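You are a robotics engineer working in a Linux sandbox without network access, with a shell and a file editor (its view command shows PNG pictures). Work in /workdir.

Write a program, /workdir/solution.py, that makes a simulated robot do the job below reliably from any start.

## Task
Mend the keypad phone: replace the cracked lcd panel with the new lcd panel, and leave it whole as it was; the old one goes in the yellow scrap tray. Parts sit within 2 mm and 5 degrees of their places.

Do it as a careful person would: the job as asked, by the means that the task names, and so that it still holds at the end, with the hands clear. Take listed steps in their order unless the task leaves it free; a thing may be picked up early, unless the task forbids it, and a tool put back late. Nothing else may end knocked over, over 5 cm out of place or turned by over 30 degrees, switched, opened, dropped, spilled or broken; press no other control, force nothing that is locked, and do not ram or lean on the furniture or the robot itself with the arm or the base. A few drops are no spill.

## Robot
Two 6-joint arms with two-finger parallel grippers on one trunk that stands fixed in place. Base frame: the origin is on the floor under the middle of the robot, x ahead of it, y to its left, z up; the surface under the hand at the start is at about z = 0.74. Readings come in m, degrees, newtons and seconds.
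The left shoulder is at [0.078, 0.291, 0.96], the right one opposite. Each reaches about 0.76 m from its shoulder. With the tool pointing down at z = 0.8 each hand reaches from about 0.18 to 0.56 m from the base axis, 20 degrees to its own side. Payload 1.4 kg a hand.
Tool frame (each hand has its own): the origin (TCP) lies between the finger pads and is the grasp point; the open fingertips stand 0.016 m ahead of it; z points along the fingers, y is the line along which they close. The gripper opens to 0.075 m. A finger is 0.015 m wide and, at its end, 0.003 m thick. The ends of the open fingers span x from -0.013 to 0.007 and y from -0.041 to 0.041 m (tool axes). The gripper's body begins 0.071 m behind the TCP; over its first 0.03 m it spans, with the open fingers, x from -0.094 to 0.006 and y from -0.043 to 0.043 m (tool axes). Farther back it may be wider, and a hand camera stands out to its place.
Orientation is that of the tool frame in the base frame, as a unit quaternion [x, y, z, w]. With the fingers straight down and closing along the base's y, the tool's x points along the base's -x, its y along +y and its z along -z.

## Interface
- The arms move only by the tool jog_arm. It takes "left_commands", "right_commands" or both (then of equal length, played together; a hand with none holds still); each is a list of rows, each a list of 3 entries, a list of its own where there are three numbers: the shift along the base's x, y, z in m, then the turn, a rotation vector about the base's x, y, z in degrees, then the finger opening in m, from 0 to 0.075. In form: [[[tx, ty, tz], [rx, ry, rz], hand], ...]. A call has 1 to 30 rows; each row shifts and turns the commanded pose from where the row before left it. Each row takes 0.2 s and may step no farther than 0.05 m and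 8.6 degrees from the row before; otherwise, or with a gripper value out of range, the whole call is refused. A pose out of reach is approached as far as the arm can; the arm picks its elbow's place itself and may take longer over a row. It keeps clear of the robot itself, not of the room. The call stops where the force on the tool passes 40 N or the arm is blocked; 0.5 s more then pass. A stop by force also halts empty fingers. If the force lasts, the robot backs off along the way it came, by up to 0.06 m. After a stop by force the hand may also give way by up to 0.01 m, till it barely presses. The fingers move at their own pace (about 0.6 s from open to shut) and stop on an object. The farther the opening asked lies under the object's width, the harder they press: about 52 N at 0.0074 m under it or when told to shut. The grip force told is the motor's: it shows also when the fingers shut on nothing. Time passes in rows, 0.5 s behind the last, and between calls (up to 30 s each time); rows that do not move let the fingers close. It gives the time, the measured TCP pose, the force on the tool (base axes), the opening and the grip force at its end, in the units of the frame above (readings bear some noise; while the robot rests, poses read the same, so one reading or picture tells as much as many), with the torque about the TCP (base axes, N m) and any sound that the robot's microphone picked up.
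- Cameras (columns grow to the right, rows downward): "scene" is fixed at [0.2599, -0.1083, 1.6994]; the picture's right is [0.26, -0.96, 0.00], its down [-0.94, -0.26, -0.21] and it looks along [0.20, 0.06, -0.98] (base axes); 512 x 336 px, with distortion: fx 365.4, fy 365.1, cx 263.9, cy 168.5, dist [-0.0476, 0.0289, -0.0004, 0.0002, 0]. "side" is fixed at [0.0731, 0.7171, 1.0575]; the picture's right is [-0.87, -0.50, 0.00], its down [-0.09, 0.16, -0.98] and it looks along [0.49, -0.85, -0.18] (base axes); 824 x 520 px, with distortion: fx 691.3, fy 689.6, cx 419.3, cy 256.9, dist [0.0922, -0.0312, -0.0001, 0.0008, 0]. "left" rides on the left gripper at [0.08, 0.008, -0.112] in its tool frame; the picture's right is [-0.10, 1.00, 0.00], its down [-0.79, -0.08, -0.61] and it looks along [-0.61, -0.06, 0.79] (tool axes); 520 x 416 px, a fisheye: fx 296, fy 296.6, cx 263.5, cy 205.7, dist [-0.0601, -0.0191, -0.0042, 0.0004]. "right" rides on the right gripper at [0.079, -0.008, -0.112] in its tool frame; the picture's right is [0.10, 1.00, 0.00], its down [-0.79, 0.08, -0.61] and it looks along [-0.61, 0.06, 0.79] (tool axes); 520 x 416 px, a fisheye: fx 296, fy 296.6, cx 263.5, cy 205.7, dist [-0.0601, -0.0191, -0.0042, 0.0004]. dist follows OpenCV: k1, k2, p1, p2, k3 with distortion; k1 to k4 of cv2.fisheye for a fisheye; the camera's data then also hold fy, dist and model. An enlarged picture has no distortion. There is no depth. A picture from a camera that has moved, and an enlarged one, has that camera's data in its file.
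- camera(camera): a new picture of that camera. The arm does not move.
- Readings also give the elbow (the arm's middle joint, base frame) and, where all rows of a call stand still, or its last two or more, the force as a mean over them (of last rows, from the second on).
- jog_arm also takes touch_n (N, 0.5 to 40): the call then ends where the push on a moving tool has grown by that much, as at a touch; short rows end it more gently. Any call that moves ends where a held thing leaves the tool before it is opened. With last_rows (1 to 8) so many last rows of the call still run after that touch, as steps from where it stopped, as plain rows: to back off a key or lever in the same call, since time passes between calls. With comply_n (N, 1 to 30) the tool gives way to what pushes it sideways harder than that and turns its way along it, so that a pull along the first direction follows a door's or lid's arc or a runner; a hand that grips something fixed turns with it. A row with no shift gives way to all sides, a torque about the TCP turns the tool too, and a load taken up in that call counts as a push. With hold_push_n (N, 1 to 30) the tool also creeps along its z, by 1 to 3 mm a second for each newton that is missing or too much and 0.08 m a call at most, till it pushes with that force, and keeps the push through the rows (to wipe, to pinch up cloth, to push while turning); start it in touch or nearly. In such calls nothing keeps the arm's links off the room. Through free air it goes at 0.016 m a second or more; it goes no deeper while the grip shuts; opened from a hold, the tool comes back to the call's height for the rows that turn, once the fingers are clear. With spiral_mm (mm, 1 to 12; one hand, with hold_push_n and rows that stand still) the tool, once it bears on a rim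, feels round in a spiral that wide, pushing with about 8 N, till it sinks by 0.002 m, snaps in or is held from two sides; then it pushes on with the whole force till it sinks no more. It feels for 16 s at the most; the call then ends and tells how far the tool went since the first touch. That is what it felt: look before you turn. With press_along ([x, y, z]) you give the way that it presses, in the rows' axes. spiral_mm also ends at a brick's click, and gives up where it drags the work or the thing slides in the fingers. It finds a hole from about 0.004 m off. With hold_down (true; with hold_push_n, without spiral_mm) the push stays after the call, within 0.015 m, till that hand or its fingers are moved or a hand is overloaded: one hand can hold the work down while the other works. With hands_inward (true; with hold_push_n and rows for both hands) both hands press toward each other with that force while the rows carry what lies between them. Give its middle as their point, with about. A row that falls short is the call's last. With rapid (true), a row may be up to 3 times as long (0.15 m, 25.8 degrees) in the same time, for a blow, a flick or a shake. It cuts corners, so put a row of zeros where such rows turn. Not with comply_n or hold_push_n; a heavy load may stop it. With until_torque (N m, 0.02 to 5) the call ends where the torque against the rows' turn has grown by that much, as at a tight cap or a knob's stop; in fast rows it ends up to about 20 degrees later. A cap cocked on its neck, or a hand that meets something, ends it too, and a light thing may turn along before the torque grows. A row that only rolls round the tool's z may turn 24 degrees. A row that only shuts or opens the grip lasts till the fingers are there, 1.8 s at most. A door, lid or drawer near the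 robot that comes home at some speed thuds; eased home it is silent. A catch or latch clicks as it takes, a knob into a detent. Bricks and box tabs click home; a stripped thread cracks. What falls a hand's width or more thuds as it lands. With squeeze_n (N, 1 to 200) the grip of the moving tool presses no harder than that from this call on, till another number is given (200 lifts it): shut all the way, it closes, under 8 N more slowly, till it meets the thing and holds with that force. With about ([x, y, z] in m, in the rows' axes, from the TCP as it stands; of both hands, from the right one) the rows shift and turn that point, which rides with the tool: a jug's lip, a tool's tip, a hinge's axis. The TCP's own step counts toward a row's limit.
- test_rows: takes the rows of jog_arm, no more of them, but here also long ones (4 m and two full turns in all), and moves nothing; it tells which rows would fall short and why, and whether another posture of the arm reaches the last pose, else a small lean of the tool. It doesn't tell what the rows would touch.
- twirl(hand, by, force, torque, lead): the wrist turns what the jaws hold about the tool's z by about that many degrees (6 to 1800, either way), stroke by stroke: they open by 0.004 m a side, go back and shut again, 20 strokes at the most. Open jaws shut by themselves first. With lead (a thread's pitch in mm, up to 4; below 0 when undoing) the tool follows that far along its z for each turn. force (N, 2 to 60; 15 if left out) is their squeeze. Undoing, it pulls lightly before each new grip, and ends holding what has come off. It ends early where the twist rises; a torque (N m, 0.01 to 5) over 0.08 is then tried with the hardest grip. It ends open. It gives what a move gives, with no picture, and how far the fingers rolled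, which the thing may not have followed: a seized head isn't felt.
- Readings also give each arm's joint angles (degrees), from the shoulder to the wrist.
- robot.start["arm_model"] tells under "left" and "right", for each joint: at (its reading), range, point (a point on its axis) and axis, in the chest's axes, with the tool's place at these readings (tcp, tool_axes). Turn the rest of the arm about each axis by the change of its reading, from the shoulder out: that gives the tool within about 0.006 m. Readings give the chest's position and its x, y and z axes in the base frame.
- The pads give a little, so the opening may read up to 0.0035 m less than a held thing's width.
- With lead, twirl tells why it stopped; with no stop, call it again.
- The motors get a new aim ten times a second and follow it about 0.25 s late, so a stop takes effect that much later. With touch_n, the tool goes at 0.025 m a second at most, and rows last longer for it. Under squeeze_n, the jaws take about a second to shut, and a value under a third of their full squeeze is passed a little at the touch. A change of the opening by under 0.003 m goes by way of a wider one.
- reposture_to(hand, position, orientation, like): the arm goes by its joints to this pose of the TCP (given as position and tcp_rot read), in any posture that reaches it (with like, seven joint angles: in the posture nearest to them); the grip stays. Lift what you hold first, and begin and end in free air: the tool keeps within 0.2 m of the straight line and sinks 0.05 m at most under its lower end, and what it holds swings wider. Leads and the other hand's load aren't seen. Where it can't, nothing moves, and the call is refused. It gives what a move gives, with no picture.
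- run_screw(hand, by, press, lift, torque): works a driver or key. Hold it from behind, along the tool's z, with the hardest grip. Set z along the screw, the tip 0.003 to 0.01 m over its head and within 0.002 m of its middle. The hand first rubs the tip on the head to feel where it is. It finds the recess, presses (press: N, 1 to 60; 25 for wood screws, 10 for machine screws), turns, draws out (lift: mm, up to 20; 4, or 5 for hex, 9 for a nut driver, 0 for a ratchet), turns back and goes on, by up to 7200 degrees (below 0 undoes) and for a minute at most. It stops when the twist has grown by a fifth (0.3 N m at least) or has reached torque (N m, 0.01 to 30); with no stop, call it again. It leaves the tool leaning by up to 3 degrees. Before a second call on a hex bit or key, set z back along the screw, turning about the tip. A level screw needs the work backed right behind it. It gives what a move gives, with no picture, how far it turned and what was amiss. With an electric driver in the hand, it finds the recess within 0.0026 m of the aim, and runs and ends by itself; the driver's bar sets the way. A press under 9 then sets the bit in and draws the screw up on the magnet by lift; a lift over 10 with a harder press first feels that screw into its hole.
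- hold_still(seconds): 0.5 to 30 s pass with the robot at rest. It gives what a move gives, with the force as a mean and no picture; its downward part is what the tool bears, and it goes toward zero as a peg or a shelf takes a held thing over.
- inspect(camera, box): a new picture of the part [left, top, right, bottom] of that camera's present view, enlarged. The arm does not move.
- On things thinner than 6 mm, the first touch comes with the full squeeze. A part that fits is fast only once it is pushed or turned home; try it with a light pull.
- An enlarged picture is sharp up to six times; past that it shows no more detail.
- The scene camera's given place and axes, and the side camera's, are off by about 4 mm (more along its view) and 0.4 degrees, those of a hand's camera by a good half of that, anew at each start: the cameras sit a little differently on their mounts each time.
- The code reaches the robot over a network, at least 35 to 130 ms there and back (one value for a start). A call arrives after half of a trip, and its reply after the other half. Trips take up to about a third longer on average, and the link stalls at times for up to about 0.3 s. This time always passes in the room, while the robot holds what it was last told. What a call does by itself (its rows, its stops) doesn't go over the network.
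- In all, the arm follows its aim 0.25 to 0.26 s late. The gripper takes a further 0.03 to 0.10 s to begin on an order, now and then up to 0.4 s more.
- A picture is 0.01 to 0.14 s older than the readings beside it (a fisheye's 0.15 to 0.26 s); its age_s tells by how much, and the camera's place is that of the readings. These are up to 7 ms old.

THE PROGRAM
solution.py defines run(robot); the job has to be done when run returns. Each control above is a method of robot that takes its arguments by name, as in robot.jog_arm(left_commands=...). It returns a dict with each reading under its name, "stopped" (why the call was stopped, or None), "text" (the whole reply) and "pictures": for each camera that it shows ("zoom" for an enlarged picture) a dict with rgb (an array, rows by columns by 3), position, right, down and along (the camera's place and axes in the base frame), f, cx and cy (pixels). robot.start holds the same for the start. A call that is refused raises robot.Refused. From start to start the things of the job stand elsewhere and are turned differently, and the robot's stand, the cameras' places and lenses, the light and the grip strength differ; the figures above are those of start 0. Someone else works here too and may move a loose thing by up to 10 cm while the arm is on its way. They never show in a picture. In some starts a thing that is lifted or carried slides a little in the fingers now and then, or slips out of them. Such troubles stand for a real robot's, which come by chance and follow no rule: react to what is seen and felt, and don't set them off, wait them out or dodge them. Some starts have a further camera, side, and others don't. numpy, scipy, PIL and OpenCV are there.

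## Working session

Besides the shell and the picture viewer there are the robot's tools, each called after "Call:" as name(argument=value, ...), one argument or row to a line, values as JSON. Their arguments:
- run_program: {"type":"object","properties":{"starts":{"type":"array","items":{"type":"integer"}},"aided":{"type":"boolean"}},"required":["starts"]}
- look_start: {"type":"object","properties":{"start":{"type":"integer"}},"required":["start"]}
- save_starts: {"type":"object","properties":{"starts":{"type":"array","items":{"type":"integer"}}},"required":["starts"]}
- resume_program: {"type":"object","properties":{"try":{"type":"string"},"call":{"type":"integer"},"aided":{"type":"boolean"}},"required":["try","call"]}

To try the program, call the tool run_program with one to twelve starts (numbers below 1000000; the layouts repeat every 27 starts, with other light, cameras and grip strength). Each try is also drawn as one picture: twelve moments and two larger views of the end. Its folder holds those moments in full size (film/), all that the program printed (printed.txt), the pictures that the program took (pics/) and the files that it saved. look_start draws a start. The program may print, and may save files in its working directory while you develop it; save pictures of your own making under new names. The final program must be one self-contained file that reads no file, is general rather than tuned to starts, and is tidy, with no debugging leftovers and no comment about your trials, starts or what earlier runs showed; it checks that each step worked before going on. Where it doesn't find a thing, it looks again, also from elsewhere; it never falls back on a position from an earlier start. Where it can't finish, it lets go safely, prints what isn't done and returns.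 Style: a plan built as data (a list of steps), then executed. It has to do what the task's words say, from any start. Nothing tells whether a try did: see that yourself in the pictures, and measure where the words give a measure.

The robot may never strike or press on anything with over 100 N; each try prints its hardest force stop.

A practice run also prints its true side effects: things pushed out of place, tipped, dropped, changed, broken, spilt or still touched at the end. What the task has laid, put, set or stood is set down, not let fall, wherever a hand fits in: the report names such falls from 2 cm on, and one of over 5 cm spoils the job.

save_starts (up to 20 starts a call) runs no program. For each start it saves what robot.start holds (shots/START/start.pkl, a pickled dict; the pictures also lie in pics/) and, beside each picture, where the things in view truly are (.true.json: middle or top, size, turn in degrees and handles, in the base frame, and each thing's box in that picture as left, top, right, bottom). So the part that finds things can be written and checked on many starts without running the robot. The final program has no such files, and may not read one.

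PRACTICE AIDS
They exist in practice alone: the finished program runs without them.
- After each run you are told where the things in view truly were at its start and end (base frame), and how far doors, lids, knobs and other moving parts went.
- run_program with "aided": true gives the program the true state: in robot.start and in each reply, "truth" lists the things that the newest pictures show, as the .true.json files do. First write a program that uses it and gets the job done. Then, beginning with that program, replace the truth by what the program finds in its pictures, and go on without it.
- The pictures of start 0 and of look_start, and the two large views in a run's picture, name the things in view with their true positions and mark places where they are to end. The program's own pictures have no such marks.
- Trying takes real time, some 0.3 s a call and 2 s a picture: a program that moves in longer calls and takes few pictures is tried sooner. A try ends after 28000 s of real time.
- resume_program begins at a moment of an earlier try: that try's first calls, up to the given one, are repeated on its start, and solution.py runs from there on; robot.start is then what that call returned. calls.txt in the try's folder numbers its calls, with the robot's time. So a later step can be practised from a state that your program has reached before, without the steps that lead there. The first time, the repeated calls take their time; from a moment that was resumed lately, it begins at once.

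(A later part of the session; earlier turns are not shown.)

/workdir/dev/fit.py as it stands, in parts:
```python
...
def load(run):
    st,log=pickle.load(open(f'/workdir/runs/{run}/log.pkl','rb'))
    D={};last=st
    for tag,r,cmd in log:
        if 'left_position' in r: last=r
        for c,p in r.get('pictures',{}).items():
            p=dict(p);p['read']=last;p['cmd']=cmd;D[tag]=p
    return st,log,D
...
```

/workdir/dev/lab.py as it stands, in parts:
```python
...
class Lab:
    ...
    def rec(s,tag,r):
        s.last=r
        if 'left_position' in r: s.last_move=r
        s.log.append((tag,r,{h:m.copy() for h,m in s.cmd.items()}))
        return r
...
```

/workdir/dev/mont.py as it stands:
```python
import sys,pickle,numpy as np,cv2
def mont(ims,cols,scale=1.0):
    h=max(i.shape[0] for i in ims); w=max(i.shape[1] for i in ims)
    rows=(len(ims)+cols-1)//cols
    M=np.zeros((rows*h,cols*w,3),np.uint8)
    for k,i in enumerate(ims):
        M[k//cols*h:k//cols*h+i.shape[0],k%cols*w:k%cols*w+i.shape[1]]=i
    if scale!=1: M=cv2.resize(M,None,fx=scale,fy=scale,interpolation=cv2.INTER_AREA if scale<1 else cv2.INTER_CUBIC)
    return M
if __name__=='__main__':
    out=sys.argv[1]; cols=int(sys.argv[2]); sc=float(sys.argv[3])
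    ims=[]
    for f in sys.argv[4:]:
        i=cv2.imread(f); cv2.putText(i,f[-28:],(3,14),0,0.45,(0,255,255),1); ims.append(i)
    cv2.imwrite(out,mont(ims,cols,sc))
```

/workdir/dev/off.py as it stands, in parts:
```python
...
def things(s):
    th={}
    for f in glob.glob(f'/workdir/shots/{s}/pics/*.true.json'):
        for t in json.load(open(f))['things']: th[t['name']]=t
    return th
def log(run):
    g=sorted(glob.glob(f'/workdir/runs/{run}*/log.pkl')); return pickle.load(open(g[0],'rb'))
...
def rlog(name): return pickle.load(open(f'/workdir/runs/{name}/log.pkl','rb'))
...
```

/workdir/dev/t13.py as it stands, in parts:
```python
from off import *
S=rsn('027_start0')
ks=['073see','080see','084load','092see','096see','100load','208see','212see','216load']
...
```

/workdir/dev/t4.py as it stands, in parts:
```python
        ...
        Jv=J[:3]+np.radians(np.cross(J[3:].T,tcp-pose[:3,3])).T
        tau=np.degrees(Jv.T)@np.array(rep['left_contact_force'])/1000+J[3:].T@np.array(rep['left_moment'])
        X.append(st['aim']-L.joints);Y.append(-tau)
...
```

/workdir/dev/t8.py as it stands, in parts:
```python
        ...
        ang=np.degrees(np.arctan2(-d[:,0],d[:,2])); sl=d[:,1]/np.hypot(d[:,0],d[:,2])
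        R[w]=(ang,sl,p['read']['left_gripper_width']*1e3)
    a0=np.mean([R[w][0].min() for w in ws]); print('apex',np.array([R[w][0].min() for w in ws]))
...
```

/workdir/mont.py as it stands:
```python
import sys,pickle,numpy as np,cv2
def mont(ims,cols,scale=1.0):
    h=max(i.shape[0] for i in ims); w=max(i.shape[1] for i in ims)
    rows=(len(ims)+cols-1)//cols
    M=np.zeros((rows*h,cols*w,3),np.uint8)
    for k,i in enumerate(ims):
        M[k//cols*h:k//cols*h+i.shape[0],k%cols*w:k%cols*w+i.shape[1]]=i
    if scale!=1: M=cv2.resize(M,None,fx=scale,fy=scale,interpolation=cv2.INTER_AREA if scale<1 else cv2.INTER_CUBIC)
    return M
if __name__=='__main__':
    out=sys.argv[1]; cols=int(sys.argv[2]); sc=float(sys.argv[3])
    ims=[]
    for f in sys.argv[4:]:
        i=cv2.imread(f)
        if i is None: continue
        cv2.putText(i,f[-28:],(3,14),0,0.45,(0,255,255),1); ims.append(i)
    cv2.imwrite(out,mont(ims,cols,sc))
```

View /workdir/v/m.jpg

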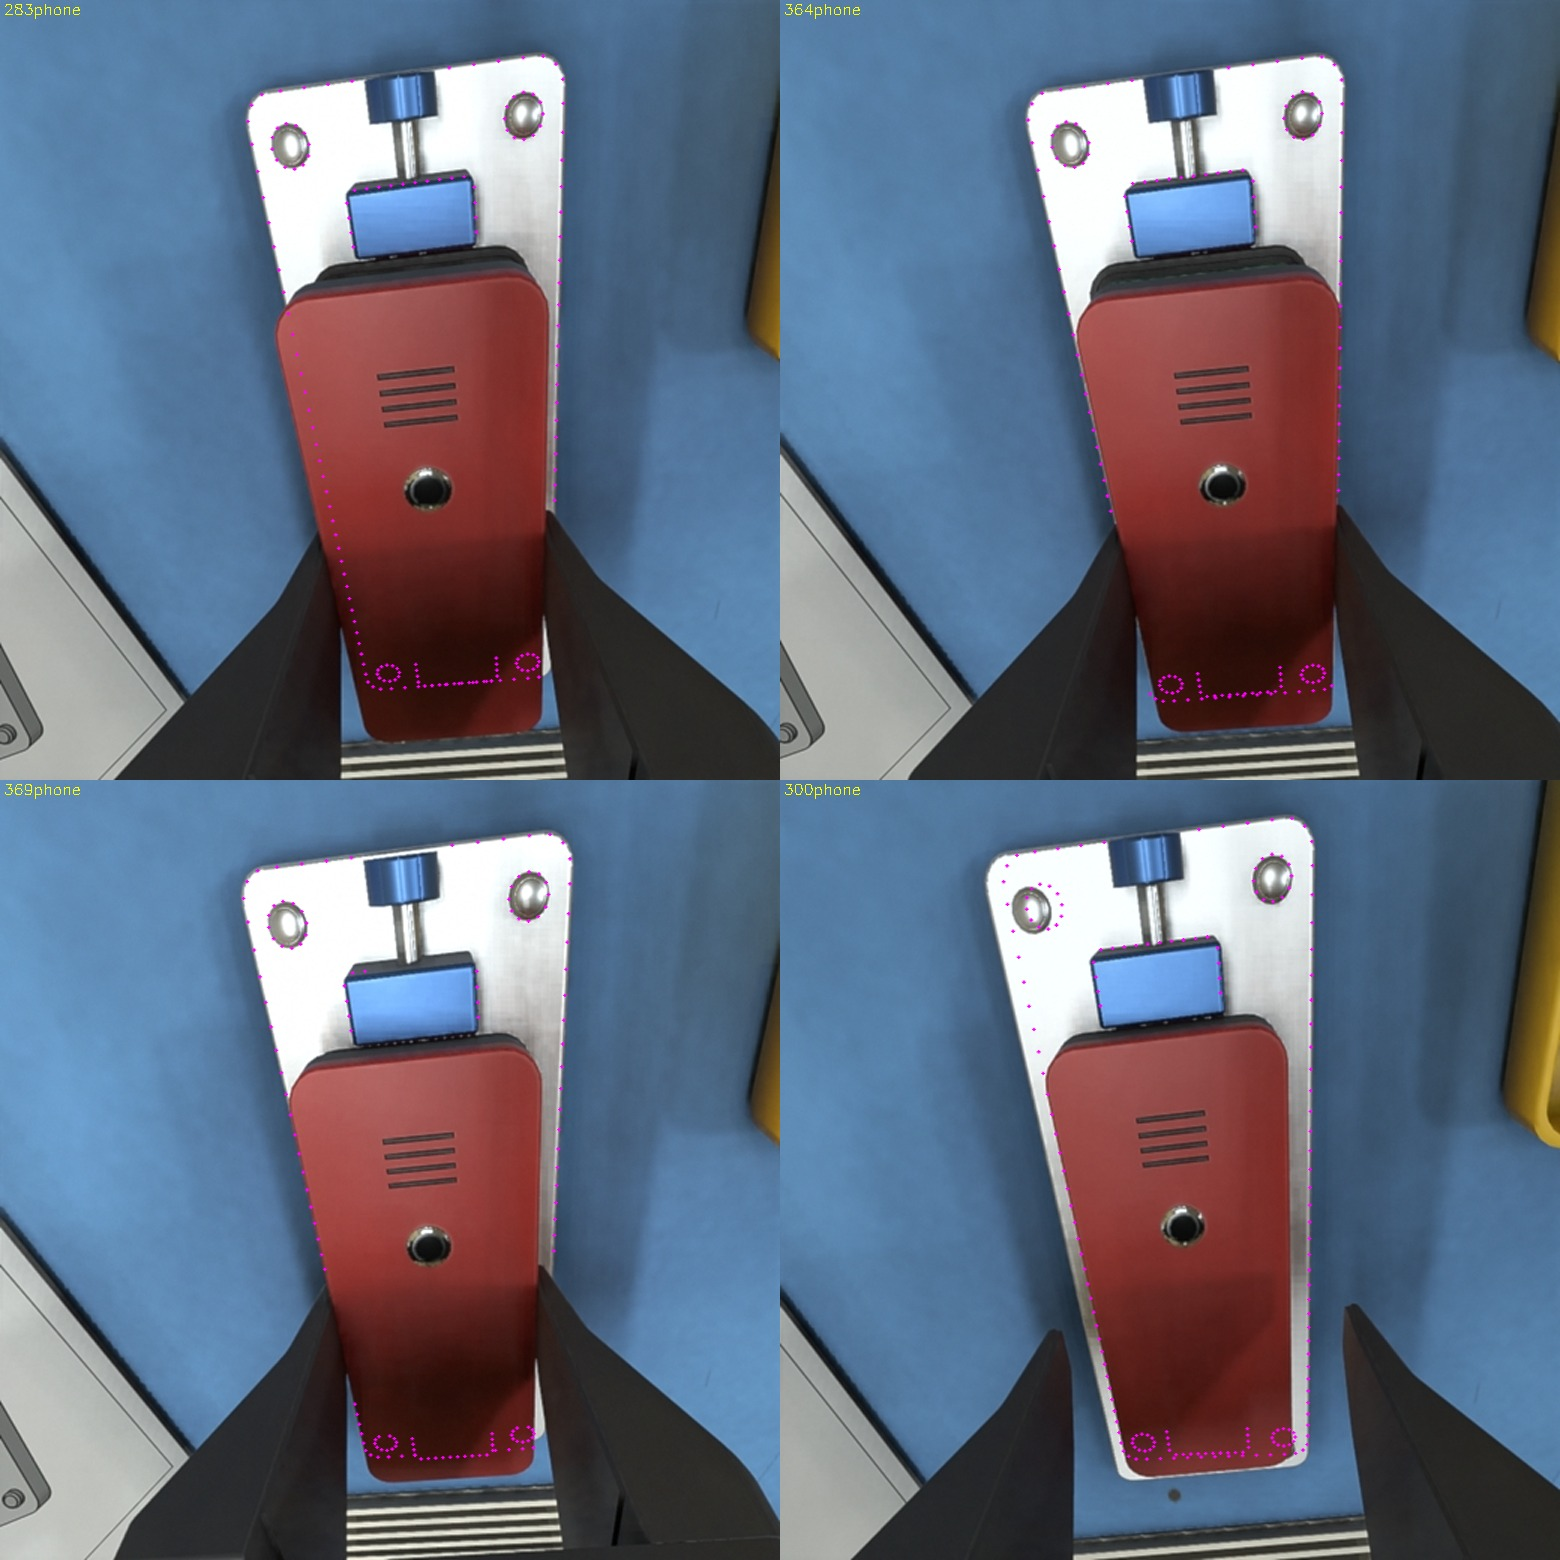

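```bash
cd /workdir/dev && cat > t14.py <<'E'
from off import *
d=rlog('027_start0'); L=d['log']
keys=set()
for n,kw,r in L: keys|=set(r)
print(keys)
for i,(n,kw,r) in enumerate(L):
    c=i+72
    if c in (293,295,297,298,299,360,361,376,377,379,381,382): print(c,n,r.get('left_contact_force'),r.get('left_position'),r.get('left_gripper_width'),repr(r['text'][:0]))
print(L[295-72][2]['text'])
import collections
print(collections.Counter(l.split(':')[0][:40] for n,kw,r in L for l in r['text'].split('\n')))
E
python3 t14.py; cat ../runs/027_start0/printed.txt | tail -20; tail -15 ../runs/027_start0/trace.txt
```

```text
{'3.50 times; it has an f, cx and cy of its own', '2.03 times; it has an f, cx and cy of its own', '1.45 times; it has an f, cx and cy of its own', '4.53 times; it has an f, cx and cy of its own', 'right_joint angles', 'right_elbow', '2.04 times; it has an f, cx and cy of its own', '1.37 times; it has an f, cx and cy of its own', '1.35 times; it has an f, cx and cy of its own', 'right_tcp_rot', 'left_joint angles', '1.71 times; it has an f, cx and cy of its own', 'heard', '1.41 times; it has an f, cx and cy of its own', 'time', 'stopped', 'left_gripper_width', 'right_contact_force', '4.55 times; it has an f, cx and cy of its own', 'right_gripper_width', 'chest axes', "left joints allow a turn about the tool's z of", '1.30 times; it has an f, cx and cy of its own', 'right_moment', '1.33 times; it has an f, cx and cy of its own', '1.38 times; it has an f, cx and cy of its own', 'left_moment', '2.02 times; it has an f, cx and cy of its own', '4.56 times; it has an f, cx and cy of its own', 'left_elbow', '1.50 times; it has an f, cx and cy of its own', '1.44 times; it has an f, cx and cy of its own', 'left_mean force', '1.39 times; it has an f, cx and cy of its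 own', '1.59 times; it has an f, cx and cy of its own', 'left_grip_force', '1.55 times; it has an f, cx and cy of its own', '1.63 times; it has an f, cx and cy of its own', '3.21 times; it has an f, cx and cy of its own', '1.56 times; it has an f, cx and cy of its own', '1.46 times; it has an f, cx and cy of its own', '2.25 times; it has an f, cx and cy of its own', 'chest position', '1.54 times; it has an f, cx and cy of its own', '1.52 times; it has an f, cx and cy of its own', '1.47 times; it has an f, cx and cy of its own', "right joints allow a turn about the tool's z of", 'right_mean force', '1.51 times; it has an f, cx and cy of its own', '1.34 times; it has an f, cx and cy of its own', 'right_position', '1.69 times; it has an f, cx and cy of its own', '4.10 times; it has an f, cx and cy of its own', '3.45 times; it has an f, cx and cy of its own', 'right_grip_force', '1.88 times; it has an f, cx and cy of its own', 'left_position', 'left_tcp_rot', '1.48 times; it has an f, cx and cy of its own', '1.29 times; it has an f, cx and cy of its own', 'left_contact_force', 'left hand out of reach, approached as far as the arm can', '1.36 times; it has an f, cx and cy of its own', '4.54 times; it has an f, cx and cy of its own', 'text', '2.23 times; it has an f, cx and cy of its own', '1.53 times; it has an f, cx and cy of its own'}
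293 jog_arm [-1.4, 0.4, 0.9] [0.5305, 0.0893, 0.7929] 0.0479 ''
295 jog_arm [2.4, -1.6, 21.2] [0.5265, 0.093, 0.7814] 0.0479 ''
297 jog_arm [-1.6, 0.7, 6.2] [0.5298, 0.0901, 0.7874] 0.0479 ''
298 jog_arm [0.3, -0.3, 0.0] [0.53, 0.0897, 0.7891] 0.0617 ''
299 jog_arm [4.5, -1.0, -0.4] [0.5284, 0.0901, 0.8168] 0.0617 ''
360 jog_arm [1.5, -0.3, -0.1] [0.5302, 0.0896, 0.7903] 0.0477 ''
361 jog_arm [4.1, -1.9, -0.7] [0.5281, 0.0904, 0.806] 0.0477 ''
376 jog_arm [-5.1, 2.0, 1.0] [0.5298, 0.0897, 0.7889] 0.0477 ''
377 jog_arm [-5.6, 2.6, 3.2] [0.5301, 0.0898, 0.7887] 0.0477 ''
379 jog_arm [-2.3, -0.2, 23.5] [0.5279, 0.092, 0.7828] 0.0477 ''
381 jog_arm [-3.5, 1.7, 6.3] [0.5295, 0.0891, 0.7881] 0.0477 ''
382 jog_arm [0.1, -1.1, -0.3] [0.5301, 0.089, 0.79] 0.0617 ''
time: 411.9
left_position: [0.5265, 0.093, 0.7814]
left_tcp_rot: [-0.706, 0.708, -0.007, -0.019]
left_contact_force: [2.4, -1.6, 21.2]
left_moment: [0.03, -0.02, 0.01]
left_gripper_width: 0.0479
left_grip_force: 26.3
left_joint angles: [18.5, 61.5, 0.0, 57.5, 61.3, 87.7, 108.3]
left_elbow: [0.2983, 0.2196, 1.0861]
right_position: [0.1969, -0.4711, 0.9691]
right_tcp_rot: [0.362, 0.932, 0.012, -0.007]
right_contact_force: [-0.4, -0.2, 0.6]
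right_moment: [-0.02, 0.01, -0.01]
right_gripper_width: 0.0587
right_grip_force: 0.0
right_joint angles: [-50.4, -0.8, 0.0, 108.1, 74.0, 89.2, -7.8]
right_elbow: [0.069, -0.3121, 1.2249]
left joints allow a turn about the tool's z of: [60.0, -10.0]
chest position: [-0.0003, -0.0001, 0.96]
chest axes: [[1.0, 0.0, 0.0004], [0.0, 1.0, 0.0001], [-0.0004, -0.0001, 1.0]]
heard: snap
Counter({'time': 237, 'left_position': 237, 'left_tcp_rot': 237, 'left_contact_force': 237, 'left_moment': 237, 'left_gripper_width': 237, 'left_grip_force': 237, 'left_joint angles': 237, 'left_elbow': 237, 'right_position': 237, 'right_tcp_rot': 237, 'right_contact_force': 237, 'right_moment': 237, 'right_gripper_width': 237, 'right_grip_force': 237, 'right_joint angles': 237, 'right_elbow': 237, 'chest position': 237, 'chest axes': 237, "left joints allow a turn about the tool'": 221, 'left_mean force': 18, 'right_mean force': 18, 'right joints allow a turn about the tool': 16, '1.54 times; it has an f, cx and cy of it': 7, '1.53 times; it has an f, cx and cy of it': 7, '1.52 times; it has an f, cx and cy of it': 5, '1.55 times; it has an f, cx and cy of it': 4, '1.56 times; it has an f, cx and cy of it': 4, '1.38 times; it has an f, cx and cy of it': 4, '2.04 times; it has an f, cx and cy of it': 3, 'heard': 3, '4.10 times; it has an f, cx and cy of it': 2, '1.59 times; it has an f, cx and cy of it': 2, '1.51 times; it has an f, cx and cy of it': 2, '2.25 times; it has an f, cx and cy of it': 2, '1.46 times; it has an f, cx and cy of it': 2, '1.33 times; it has an f, cx and cy of it': 2, '1.48 times; it has an f, cx and cy of it': 2, '1.47 times; it has an f, cx and cy of it': 2, '1.36 times; it has an f, cx and cy of it': 2, '1.44 times; it has an f, cx and cy of it': 2, '3.21 times; it has an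 f, cx and cy of it': 1, '3.50 times; it has an f, cx and cy of it': 1, '4.53 times; it has an f, cx and cy of it': 1, '4.54 times; it has an f, cx and cy of it': 1, '1.50 times; it has an f, cx and cy of it': 1, '3.45 times; it has an f, cx and cy of it': 1, '4.55 times; it has an f, cx and cy of it': 1, '4.56 times; it has an f, cx and cy of it': 1, '1.69 times; it has an f, cx and cy of it': 1, '1.71 times; it has an f, cx and cy of it': 1, '2.23 times; it has an f, cx and cy of it': 1, '1.34 times; it has an f, cx and cy of it': 1, '1.88 times; it has an f, cx and cy of it': 1, '2.02 times; it has an f, cx and cy of it': 1, '2.03 times; it has an f, cx and cy of it': 1, '1.29 times; it has an f, cx and cy of it': 1, '1.45 times; it has an f, cx and cy of it': 1, '1.41 times; it has an f, cx and cy of it': 1, '1.63 times; it has an f, cx and cy of it': 1, '1.35 times; it has an f, cx and cy of it': 1, '1.37 times; it has an f, cx and cy of it': 1, '1.39 times; it has an f, cx and cy of it': 1, '1.30 times; it has an f, cx and cy of it': 1, 'left hand out of reach, approached as fa': 1})
fit the new panel: the new panel does not go into its seat
put the back on: the back is not down in its seat
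put the back on: the fingers missed the back
  lined [0.43 0.42 0.02 0.39 0.21 0.05] n 374
  sync left 0.98 97 [-0.45 -0.20 -0.12  0.25  0.03 -0.09]
  load back 0.86 90 w 47.7 moved [ 0.02 -0.05  0.11 -0.07 -0.01  0.05] seat [ 1.07 -0.17  5.45  0.28  0.09 -0.00]
   land 3 3 sank 7.31 ahead [-0.02  2.15 -0.12  0.28  0.01 -0.02] lag 1.91 push 0.71 F [-5.10  2.00  1.00]
   land 3 7 sank 7.55 ahead [ 0.02  2.56 -0.07  0.30  0.08 -0.01] lag 1.91 push 0.71 F [-5.60  2.60  3.20]
  sync left 0.99 95 [ 0.85 -0.30  2.06 -0.03 -0.25 -0.07]
  load back 0.87 91 w 47.7 moved [ 0.03 -0.06 -0.03 -0.22 -0.04 -0.03] seat [ 0.09 -0.01 -0.07  0.16  0.43 -0.07]
  sync left 0.98 95 [ 2.25 -2.44  5.49 -0.74 -0.74  0.05]
  load back 0.87 91 w 47.7 moved [ 0.00 -0.01  0.07 -0.11 -0.14  0.01] seat [ 0.04  0.01 -0.14  0.07  0.40 -0.09]
  home? [-0.04  0.05 -0.04  0.13  0.05  0.09 -0.04 -0.03 -0.38  0.13 -0.03 -0.24]
  sync left 0.95 152 [-2.10  2.16 -7.01  0.80  0.92 -0.01]
  see back 0.87 93 moved [-1.82  3.10 -4.88  0.59  0.51  0.24] at [523.01  98.09 766.99] tilt 0.31 seat [ 0.03 -0.03  0.07  0.14  0.27 -0.02]
  home? [ 0.01 -0.02  0.05  0.06 -0.02  0.33  0.01 -0.04 -0.18  0.06 -0.04  0.10]
===== draw the hands clear n 384
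===== end n 385
```

```bash
cd /workdir/dev && cat > t14.py <<'E'
from off import *
for f in sorted(glob.glob('/workdir/runs/0*/log.pkl')):
    try: d=pickle.load(open(f,'rb'))
    except Exception as e: continue
    L=d['log']
    for i,x in enumerate(L):
        r=x[2] if len(x)>2 else None
        if isinstance(r,dict):
            if 'heard' in r: print(f[14:25],i+1,repr(r['heard']),r['left_position'],r['left_contact_force'],r['left_gripper_width'])
            for k in r:
                if 'out of reach' in k and '027' in f: print(f[14:25],i+1,k,r[k],r['left_position'],r['left_joint angles'])
E
python3 t14.py
```

```text
Traceback (most recent call last):
  File "/workdir/dev/t14.py", line 5, in <module>
    L=d['log']
      ~^^^^^^^
TypeError: tuple indices must be integers or slices, not str
```

```bash
cd /workdir/dev && sed -i "s/    L=d\['log'\]/    if not isinstance(d,dict): continue\n    L=d['log']/" t14.py && python3 t14.py
```

```text
011_start0/ 22 'pop' [0.5243, 0.0952, 0.8008] [0.3, -0.4, -2.3] 0.0477
024_start0/ 59 'pop' [0.5305, 0.0891, 0.7903] [-5.2, 2.3, 0.3] 0.0477
024_start0/ 60 'pop' [0.5318, 0.089, 0.8086] [4.9, -1.7, -0.2] 0.0477
024_start0/ 64 'snap' [0.3676, 0.25, 0.7595] [-0.2, -0.3, 3.9] 0.0477
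025_start0/ 22 'pop' [0.5286, 0.0891, 0.7912] [4.4, -1.8, -5.0] 0.0481
025_start0/ 24 'pop' [0.3751, 0.2505, 0.7747] [-0.2, 0.1, -1.9] 0.0475
025_start0/ 27 'snap' [0.3654, 0.2514, 0.7571] [-1.3, 0.5, 6.2] 0.0476
026_start0/ 22 'pop' [0.53, 0.0898, 0.8025] [0.9, 0.5, -0.4] 0.0476
027_start0/ 224 'snap' [0.5265, 0.093, 0.7814] [2.4, -1.6, 21.2] 0.0479
027_start0/ 290 'pop' [0.5281, 0.0904, 0.806] [4.1, -1.9, -0.7] 0.0477
027_start0/ 305 'snap' [0.5298, 0.0897, 0.7889] [-5.1, 2.0, 1.0] 0.0477
027_start0/ 311 left hand out of reach, approached as far as the arm can row 1 (row 1: the arm can't take that pose from this posture; short by 0.0 m and 3.0 degrees) [0.5301, 0.089, 0.79] [18.5, 60.5, 0.0, 57.7, 60.7, 86.9, 108.5]
```

```bash
cd /workdir/dev && python3 -c "
from off import *
for k,t in things(0).items(): print(k,{a:b for a,b in t.items() if a not in('name','box')})
"; sed -n 1,40p ../runs/025_start0/trace.txt | cut -c1-200; diff <(grep -n "squeeze\|in_phone" ../runs/025_start0/solution.py) <(grep -n "squeeze\|in_phone" ../runs/026_start0/solution.py)
```

```text
new lcd panel {'centre': [0.549, -0.059, 0.742], 'size': [0.046, 0.035, 0.003], 'yaw': -57.0, 'tilt': 0, 'foot_top_z': [0.74, 0.743]}
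front housing {'centre': [0.53, 0.092, 0.768], 'size': [0.114, 0.048, 0.008], 'yaw': -90.0, 'tilt': 0, 'foot_top_z': [0.764, 0.772]}
rear housing {'centre': [0.53, 0.092, 0.772], 'size': [0.114, 0.048, 0.011], 'yaw': -90.0, 'tilt': 0, 'foot_top_z': [0.767, 0.778]}
red back cover {'centre': [0.53, 0.092, 0.777], 'size': [0.114, 0.048, 0.006], 'yaw': -90.0, 'tilt': 0, 'foot_top_z': [0.774, 0.78]}
scrap tray {'top': [0.396, 0.026, 0.744], 'size': [0.104, 0.084], 'yaw': 2.0}
yellow scrap tray {'centre': [0.396, 0.026, 0.752], 'size': [0.11, 0.09, 0.024], 'yaw': 2.0, 'tilt': 0, 'foot_top_z': [0.74, 0.764]}
purple cell {'centre': [0.505, -0.383, 0.772], 'size': [0.018, 0.018, 0.065], 'yaw': 51.0, 'tilt': 0, 'foot_top_z': [0.74, 0.805]}
blue control board {'centre': [0.59, -0.308, 0.755], 'size': [0.106, 0.043, 0.014], 'yaw': -92.0, 'tilt': 0, 'foot_top_z': [0.748, 0.762]}
===== find the phone, the scrap tray and the new panel n 0
fingers left 0.97 [-2.54  3.17  2.42 -0.07 -0.04  0.06] [0.06 0.04 0.13 0.06 0.08 0.08]
fingers right 0.97 [ 0.17  3.25 -2.73 -0.16 -0.04  0.09] [0.06 0.03 0.12 0.06 0.08 0.08]
search phone 0.95 [522.00  98.00 740.00] 0.0
  holder 0.77 [522.98  98.11 739.92] 0.01
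search scrap tray 0.96 [390.00  32.00 740.00] -90.0
search new panel 0.9 [542.00 -52.00 740.00] 30.0
  sync right 0.91 90 [-8.54 10.34  3.95  1.56 -1.02 -2.54]
  sync left 0.77 67 [-5.98  9.99 -2.05  2.87  1.02  0.71]
===== take off the back n 12
direct 1.5 left (270, 0)
PICK back left (270, 0) n 12
  sync left 0.97 147 [-0.10  0.76 -0.83  0.29 -0.25  0.14]
  see back 0.89 95 moved [ 0.08 -0.04 -0.02  0.16  0.01 -0.01] at [523.05  98.07 766.90] tilt 0.16 seat [ 0.08 -0.04 -0.02  0.16  0.01 -0.01]
  lined [-0.48  1.25  1.96  0.09  0.41 -0.07] n 17
  sync left 0.98 124 [-0.46 -0.91  0.19 -0.00  0.03 -0.09]
  see back 0.96 102 moved [ 0.01  0.03  0.05 -0.14  0.10  0.02] at [523.07  98.10 766.95] tilt 0.11 seat [ 0.09 -0.01  0.02  0.02  0.11  0.00]
  lined [-0.29 -0.53 -0.17  0.38  0.58 -0.36] n 19
  sync left 0.98 128 [ 0.32  0.56 -0.27 -0.08 -0.01  0.04]
  see back 0.94 100 moved [-0.03  0.02 -0.07 -0.02  0.09  0.01] at [523.04  98.12 766.88] tilt 0.19 seat [ 0.06  0.00 -0.04  0.00  0.19  0.01]
  grip 48.1 n 21 [ 0.66 -0.31  0.44 -0.54 -0.37  0.33]
  load back 0.82 86 w 48.1 moved [ 0.01  0.12 -0.08  0.07  0.12 -0.03] seat 
SET DOWN back [356.00 260.00 740.00] n 23
   land 7.9 7.9 sank 8.89 ahead [-0.11  1.80  0.12 -0.09  0.01 -0.02] lag 1.52 push 0.64 F [-1.10  0.20  1.30]
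   land 7.9 11.9 sank 9.29 ahead [ 0.02  2.51  0.10 -0.08  0.10  0.09] lag 1.52 push 0.64 F [-1.30  0.50  6.20]
  see back 0.85 90 moved [ 0.60 -0.43 -1.03  0.37 -0.10  0.10] at [355.68 259.07 738.97] tilt 0.38 seat 
===== take out the board n 30
direct 1.5 left (270, 0)
PICK board left (270, 0) n 30
  sync left 0.95 172 [-0.01 -0.46  0.10  0.05 -0.06  0.02]
  see board 0.97 142 moved [ 0.14  0.58 -0.79  0.41  0.36 -0.49] at [523.11  98.69 768.13] tilt 0.54 seat [ 0.14  0.58 -0.79  0.41  0.36 -0.49]
  lined [-1.52 -0.69 -0.30  0.43  0.49 -0.19] n 35
  sync left 0.93 150 [ 0.13  0.82 -0.09 -0.04  0.05  0.05]
  see board 0.93 137 moved [-0.02 -0.02  0.31 -0.19  0.00  0.04] at [523.09  98.67 768.44] tilt 0.42 seat [ 0.11  0.56 -0.48  0.21  0.36 -0.45]
  lined [-0.10  0.10 -0.28  0.05  0.39 -0.05] n 37
  sync left 0.95 153 [-0.16 -0.83 -0.21 -0.02 -0.02 -0.10]
  see board 0.93 136 moved [-0.01 -0.07  0.19 -0.11  0.08  0.02] at [523.08  98.61 768.63] tilt 0.45 seat [ 0.10  0.49 -0.29  0.10  0.44 -0.43]
  grip 40.8 n 39 [ 0.17  1.82 -0.58 -0.49  0.04  0.29]
  load board 0.82 106 w 40.8 moved [ 0.01 -0.32 -0.07  0.10  0.36  0.32] seat 
SET DOWN board [362.00 338.00 740.00] n 41
1,7c1,7
< 723:    squeeze: float = 25.0
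< 724:    in_phone: Hold = None
< 744:            seat=shift(z=27), in_phone=Hold(3, 27, False), loose=Hold(3, 27, False), grips=((270, 0), (270, 5), (270, 10)),
< 748:             seat=shift(z=29), squeeze=15, in_phone=Hold(-1.1, 16, False), loose=Hold(0, 10, True), grips=((270, 0), (270, 5), (270, 10)),
< 752:                 PANEL_SHAPE, seat=shift(0, -23.88, 25.45), in_phone=Hold(1.05, 9, True), loose=Hold(0, 14, True),
< 991:        hold = part.in_phone if self.at_phone(part) else part.loose
< 1008:        arm.grip(0, squeeze_n=part.squeeze)
---
> 724:    squeeze: float = 25.0
> 725:    in_phone: Hold = None
> 745:            seat=shift(z=27), in_phone=Hold(3, 27, False), loose=Hold(3, 27, False), grips=((270, 0), (270, 5), (270, 10)),
> 749:             seat=shift(z=29), squeeze=15, in_phone=Hold(-1.1, 16, False), loose=Hold(0, 10, True), grips=((270, 0), (270, 5), (270, 10)),
> 754:                 PANEL_SHAPE + GREEN_DOT, seat=shift(0, -23.88, 25.45), in_phone=Hold(1.05, 9, True), loose=Hold(0, 14, True),
> 993:        hold = part.in_phone if self.at_phone(part) else part.loose
> 1010:        arm.grip(0, squeeze_n=part.squeeze)
```

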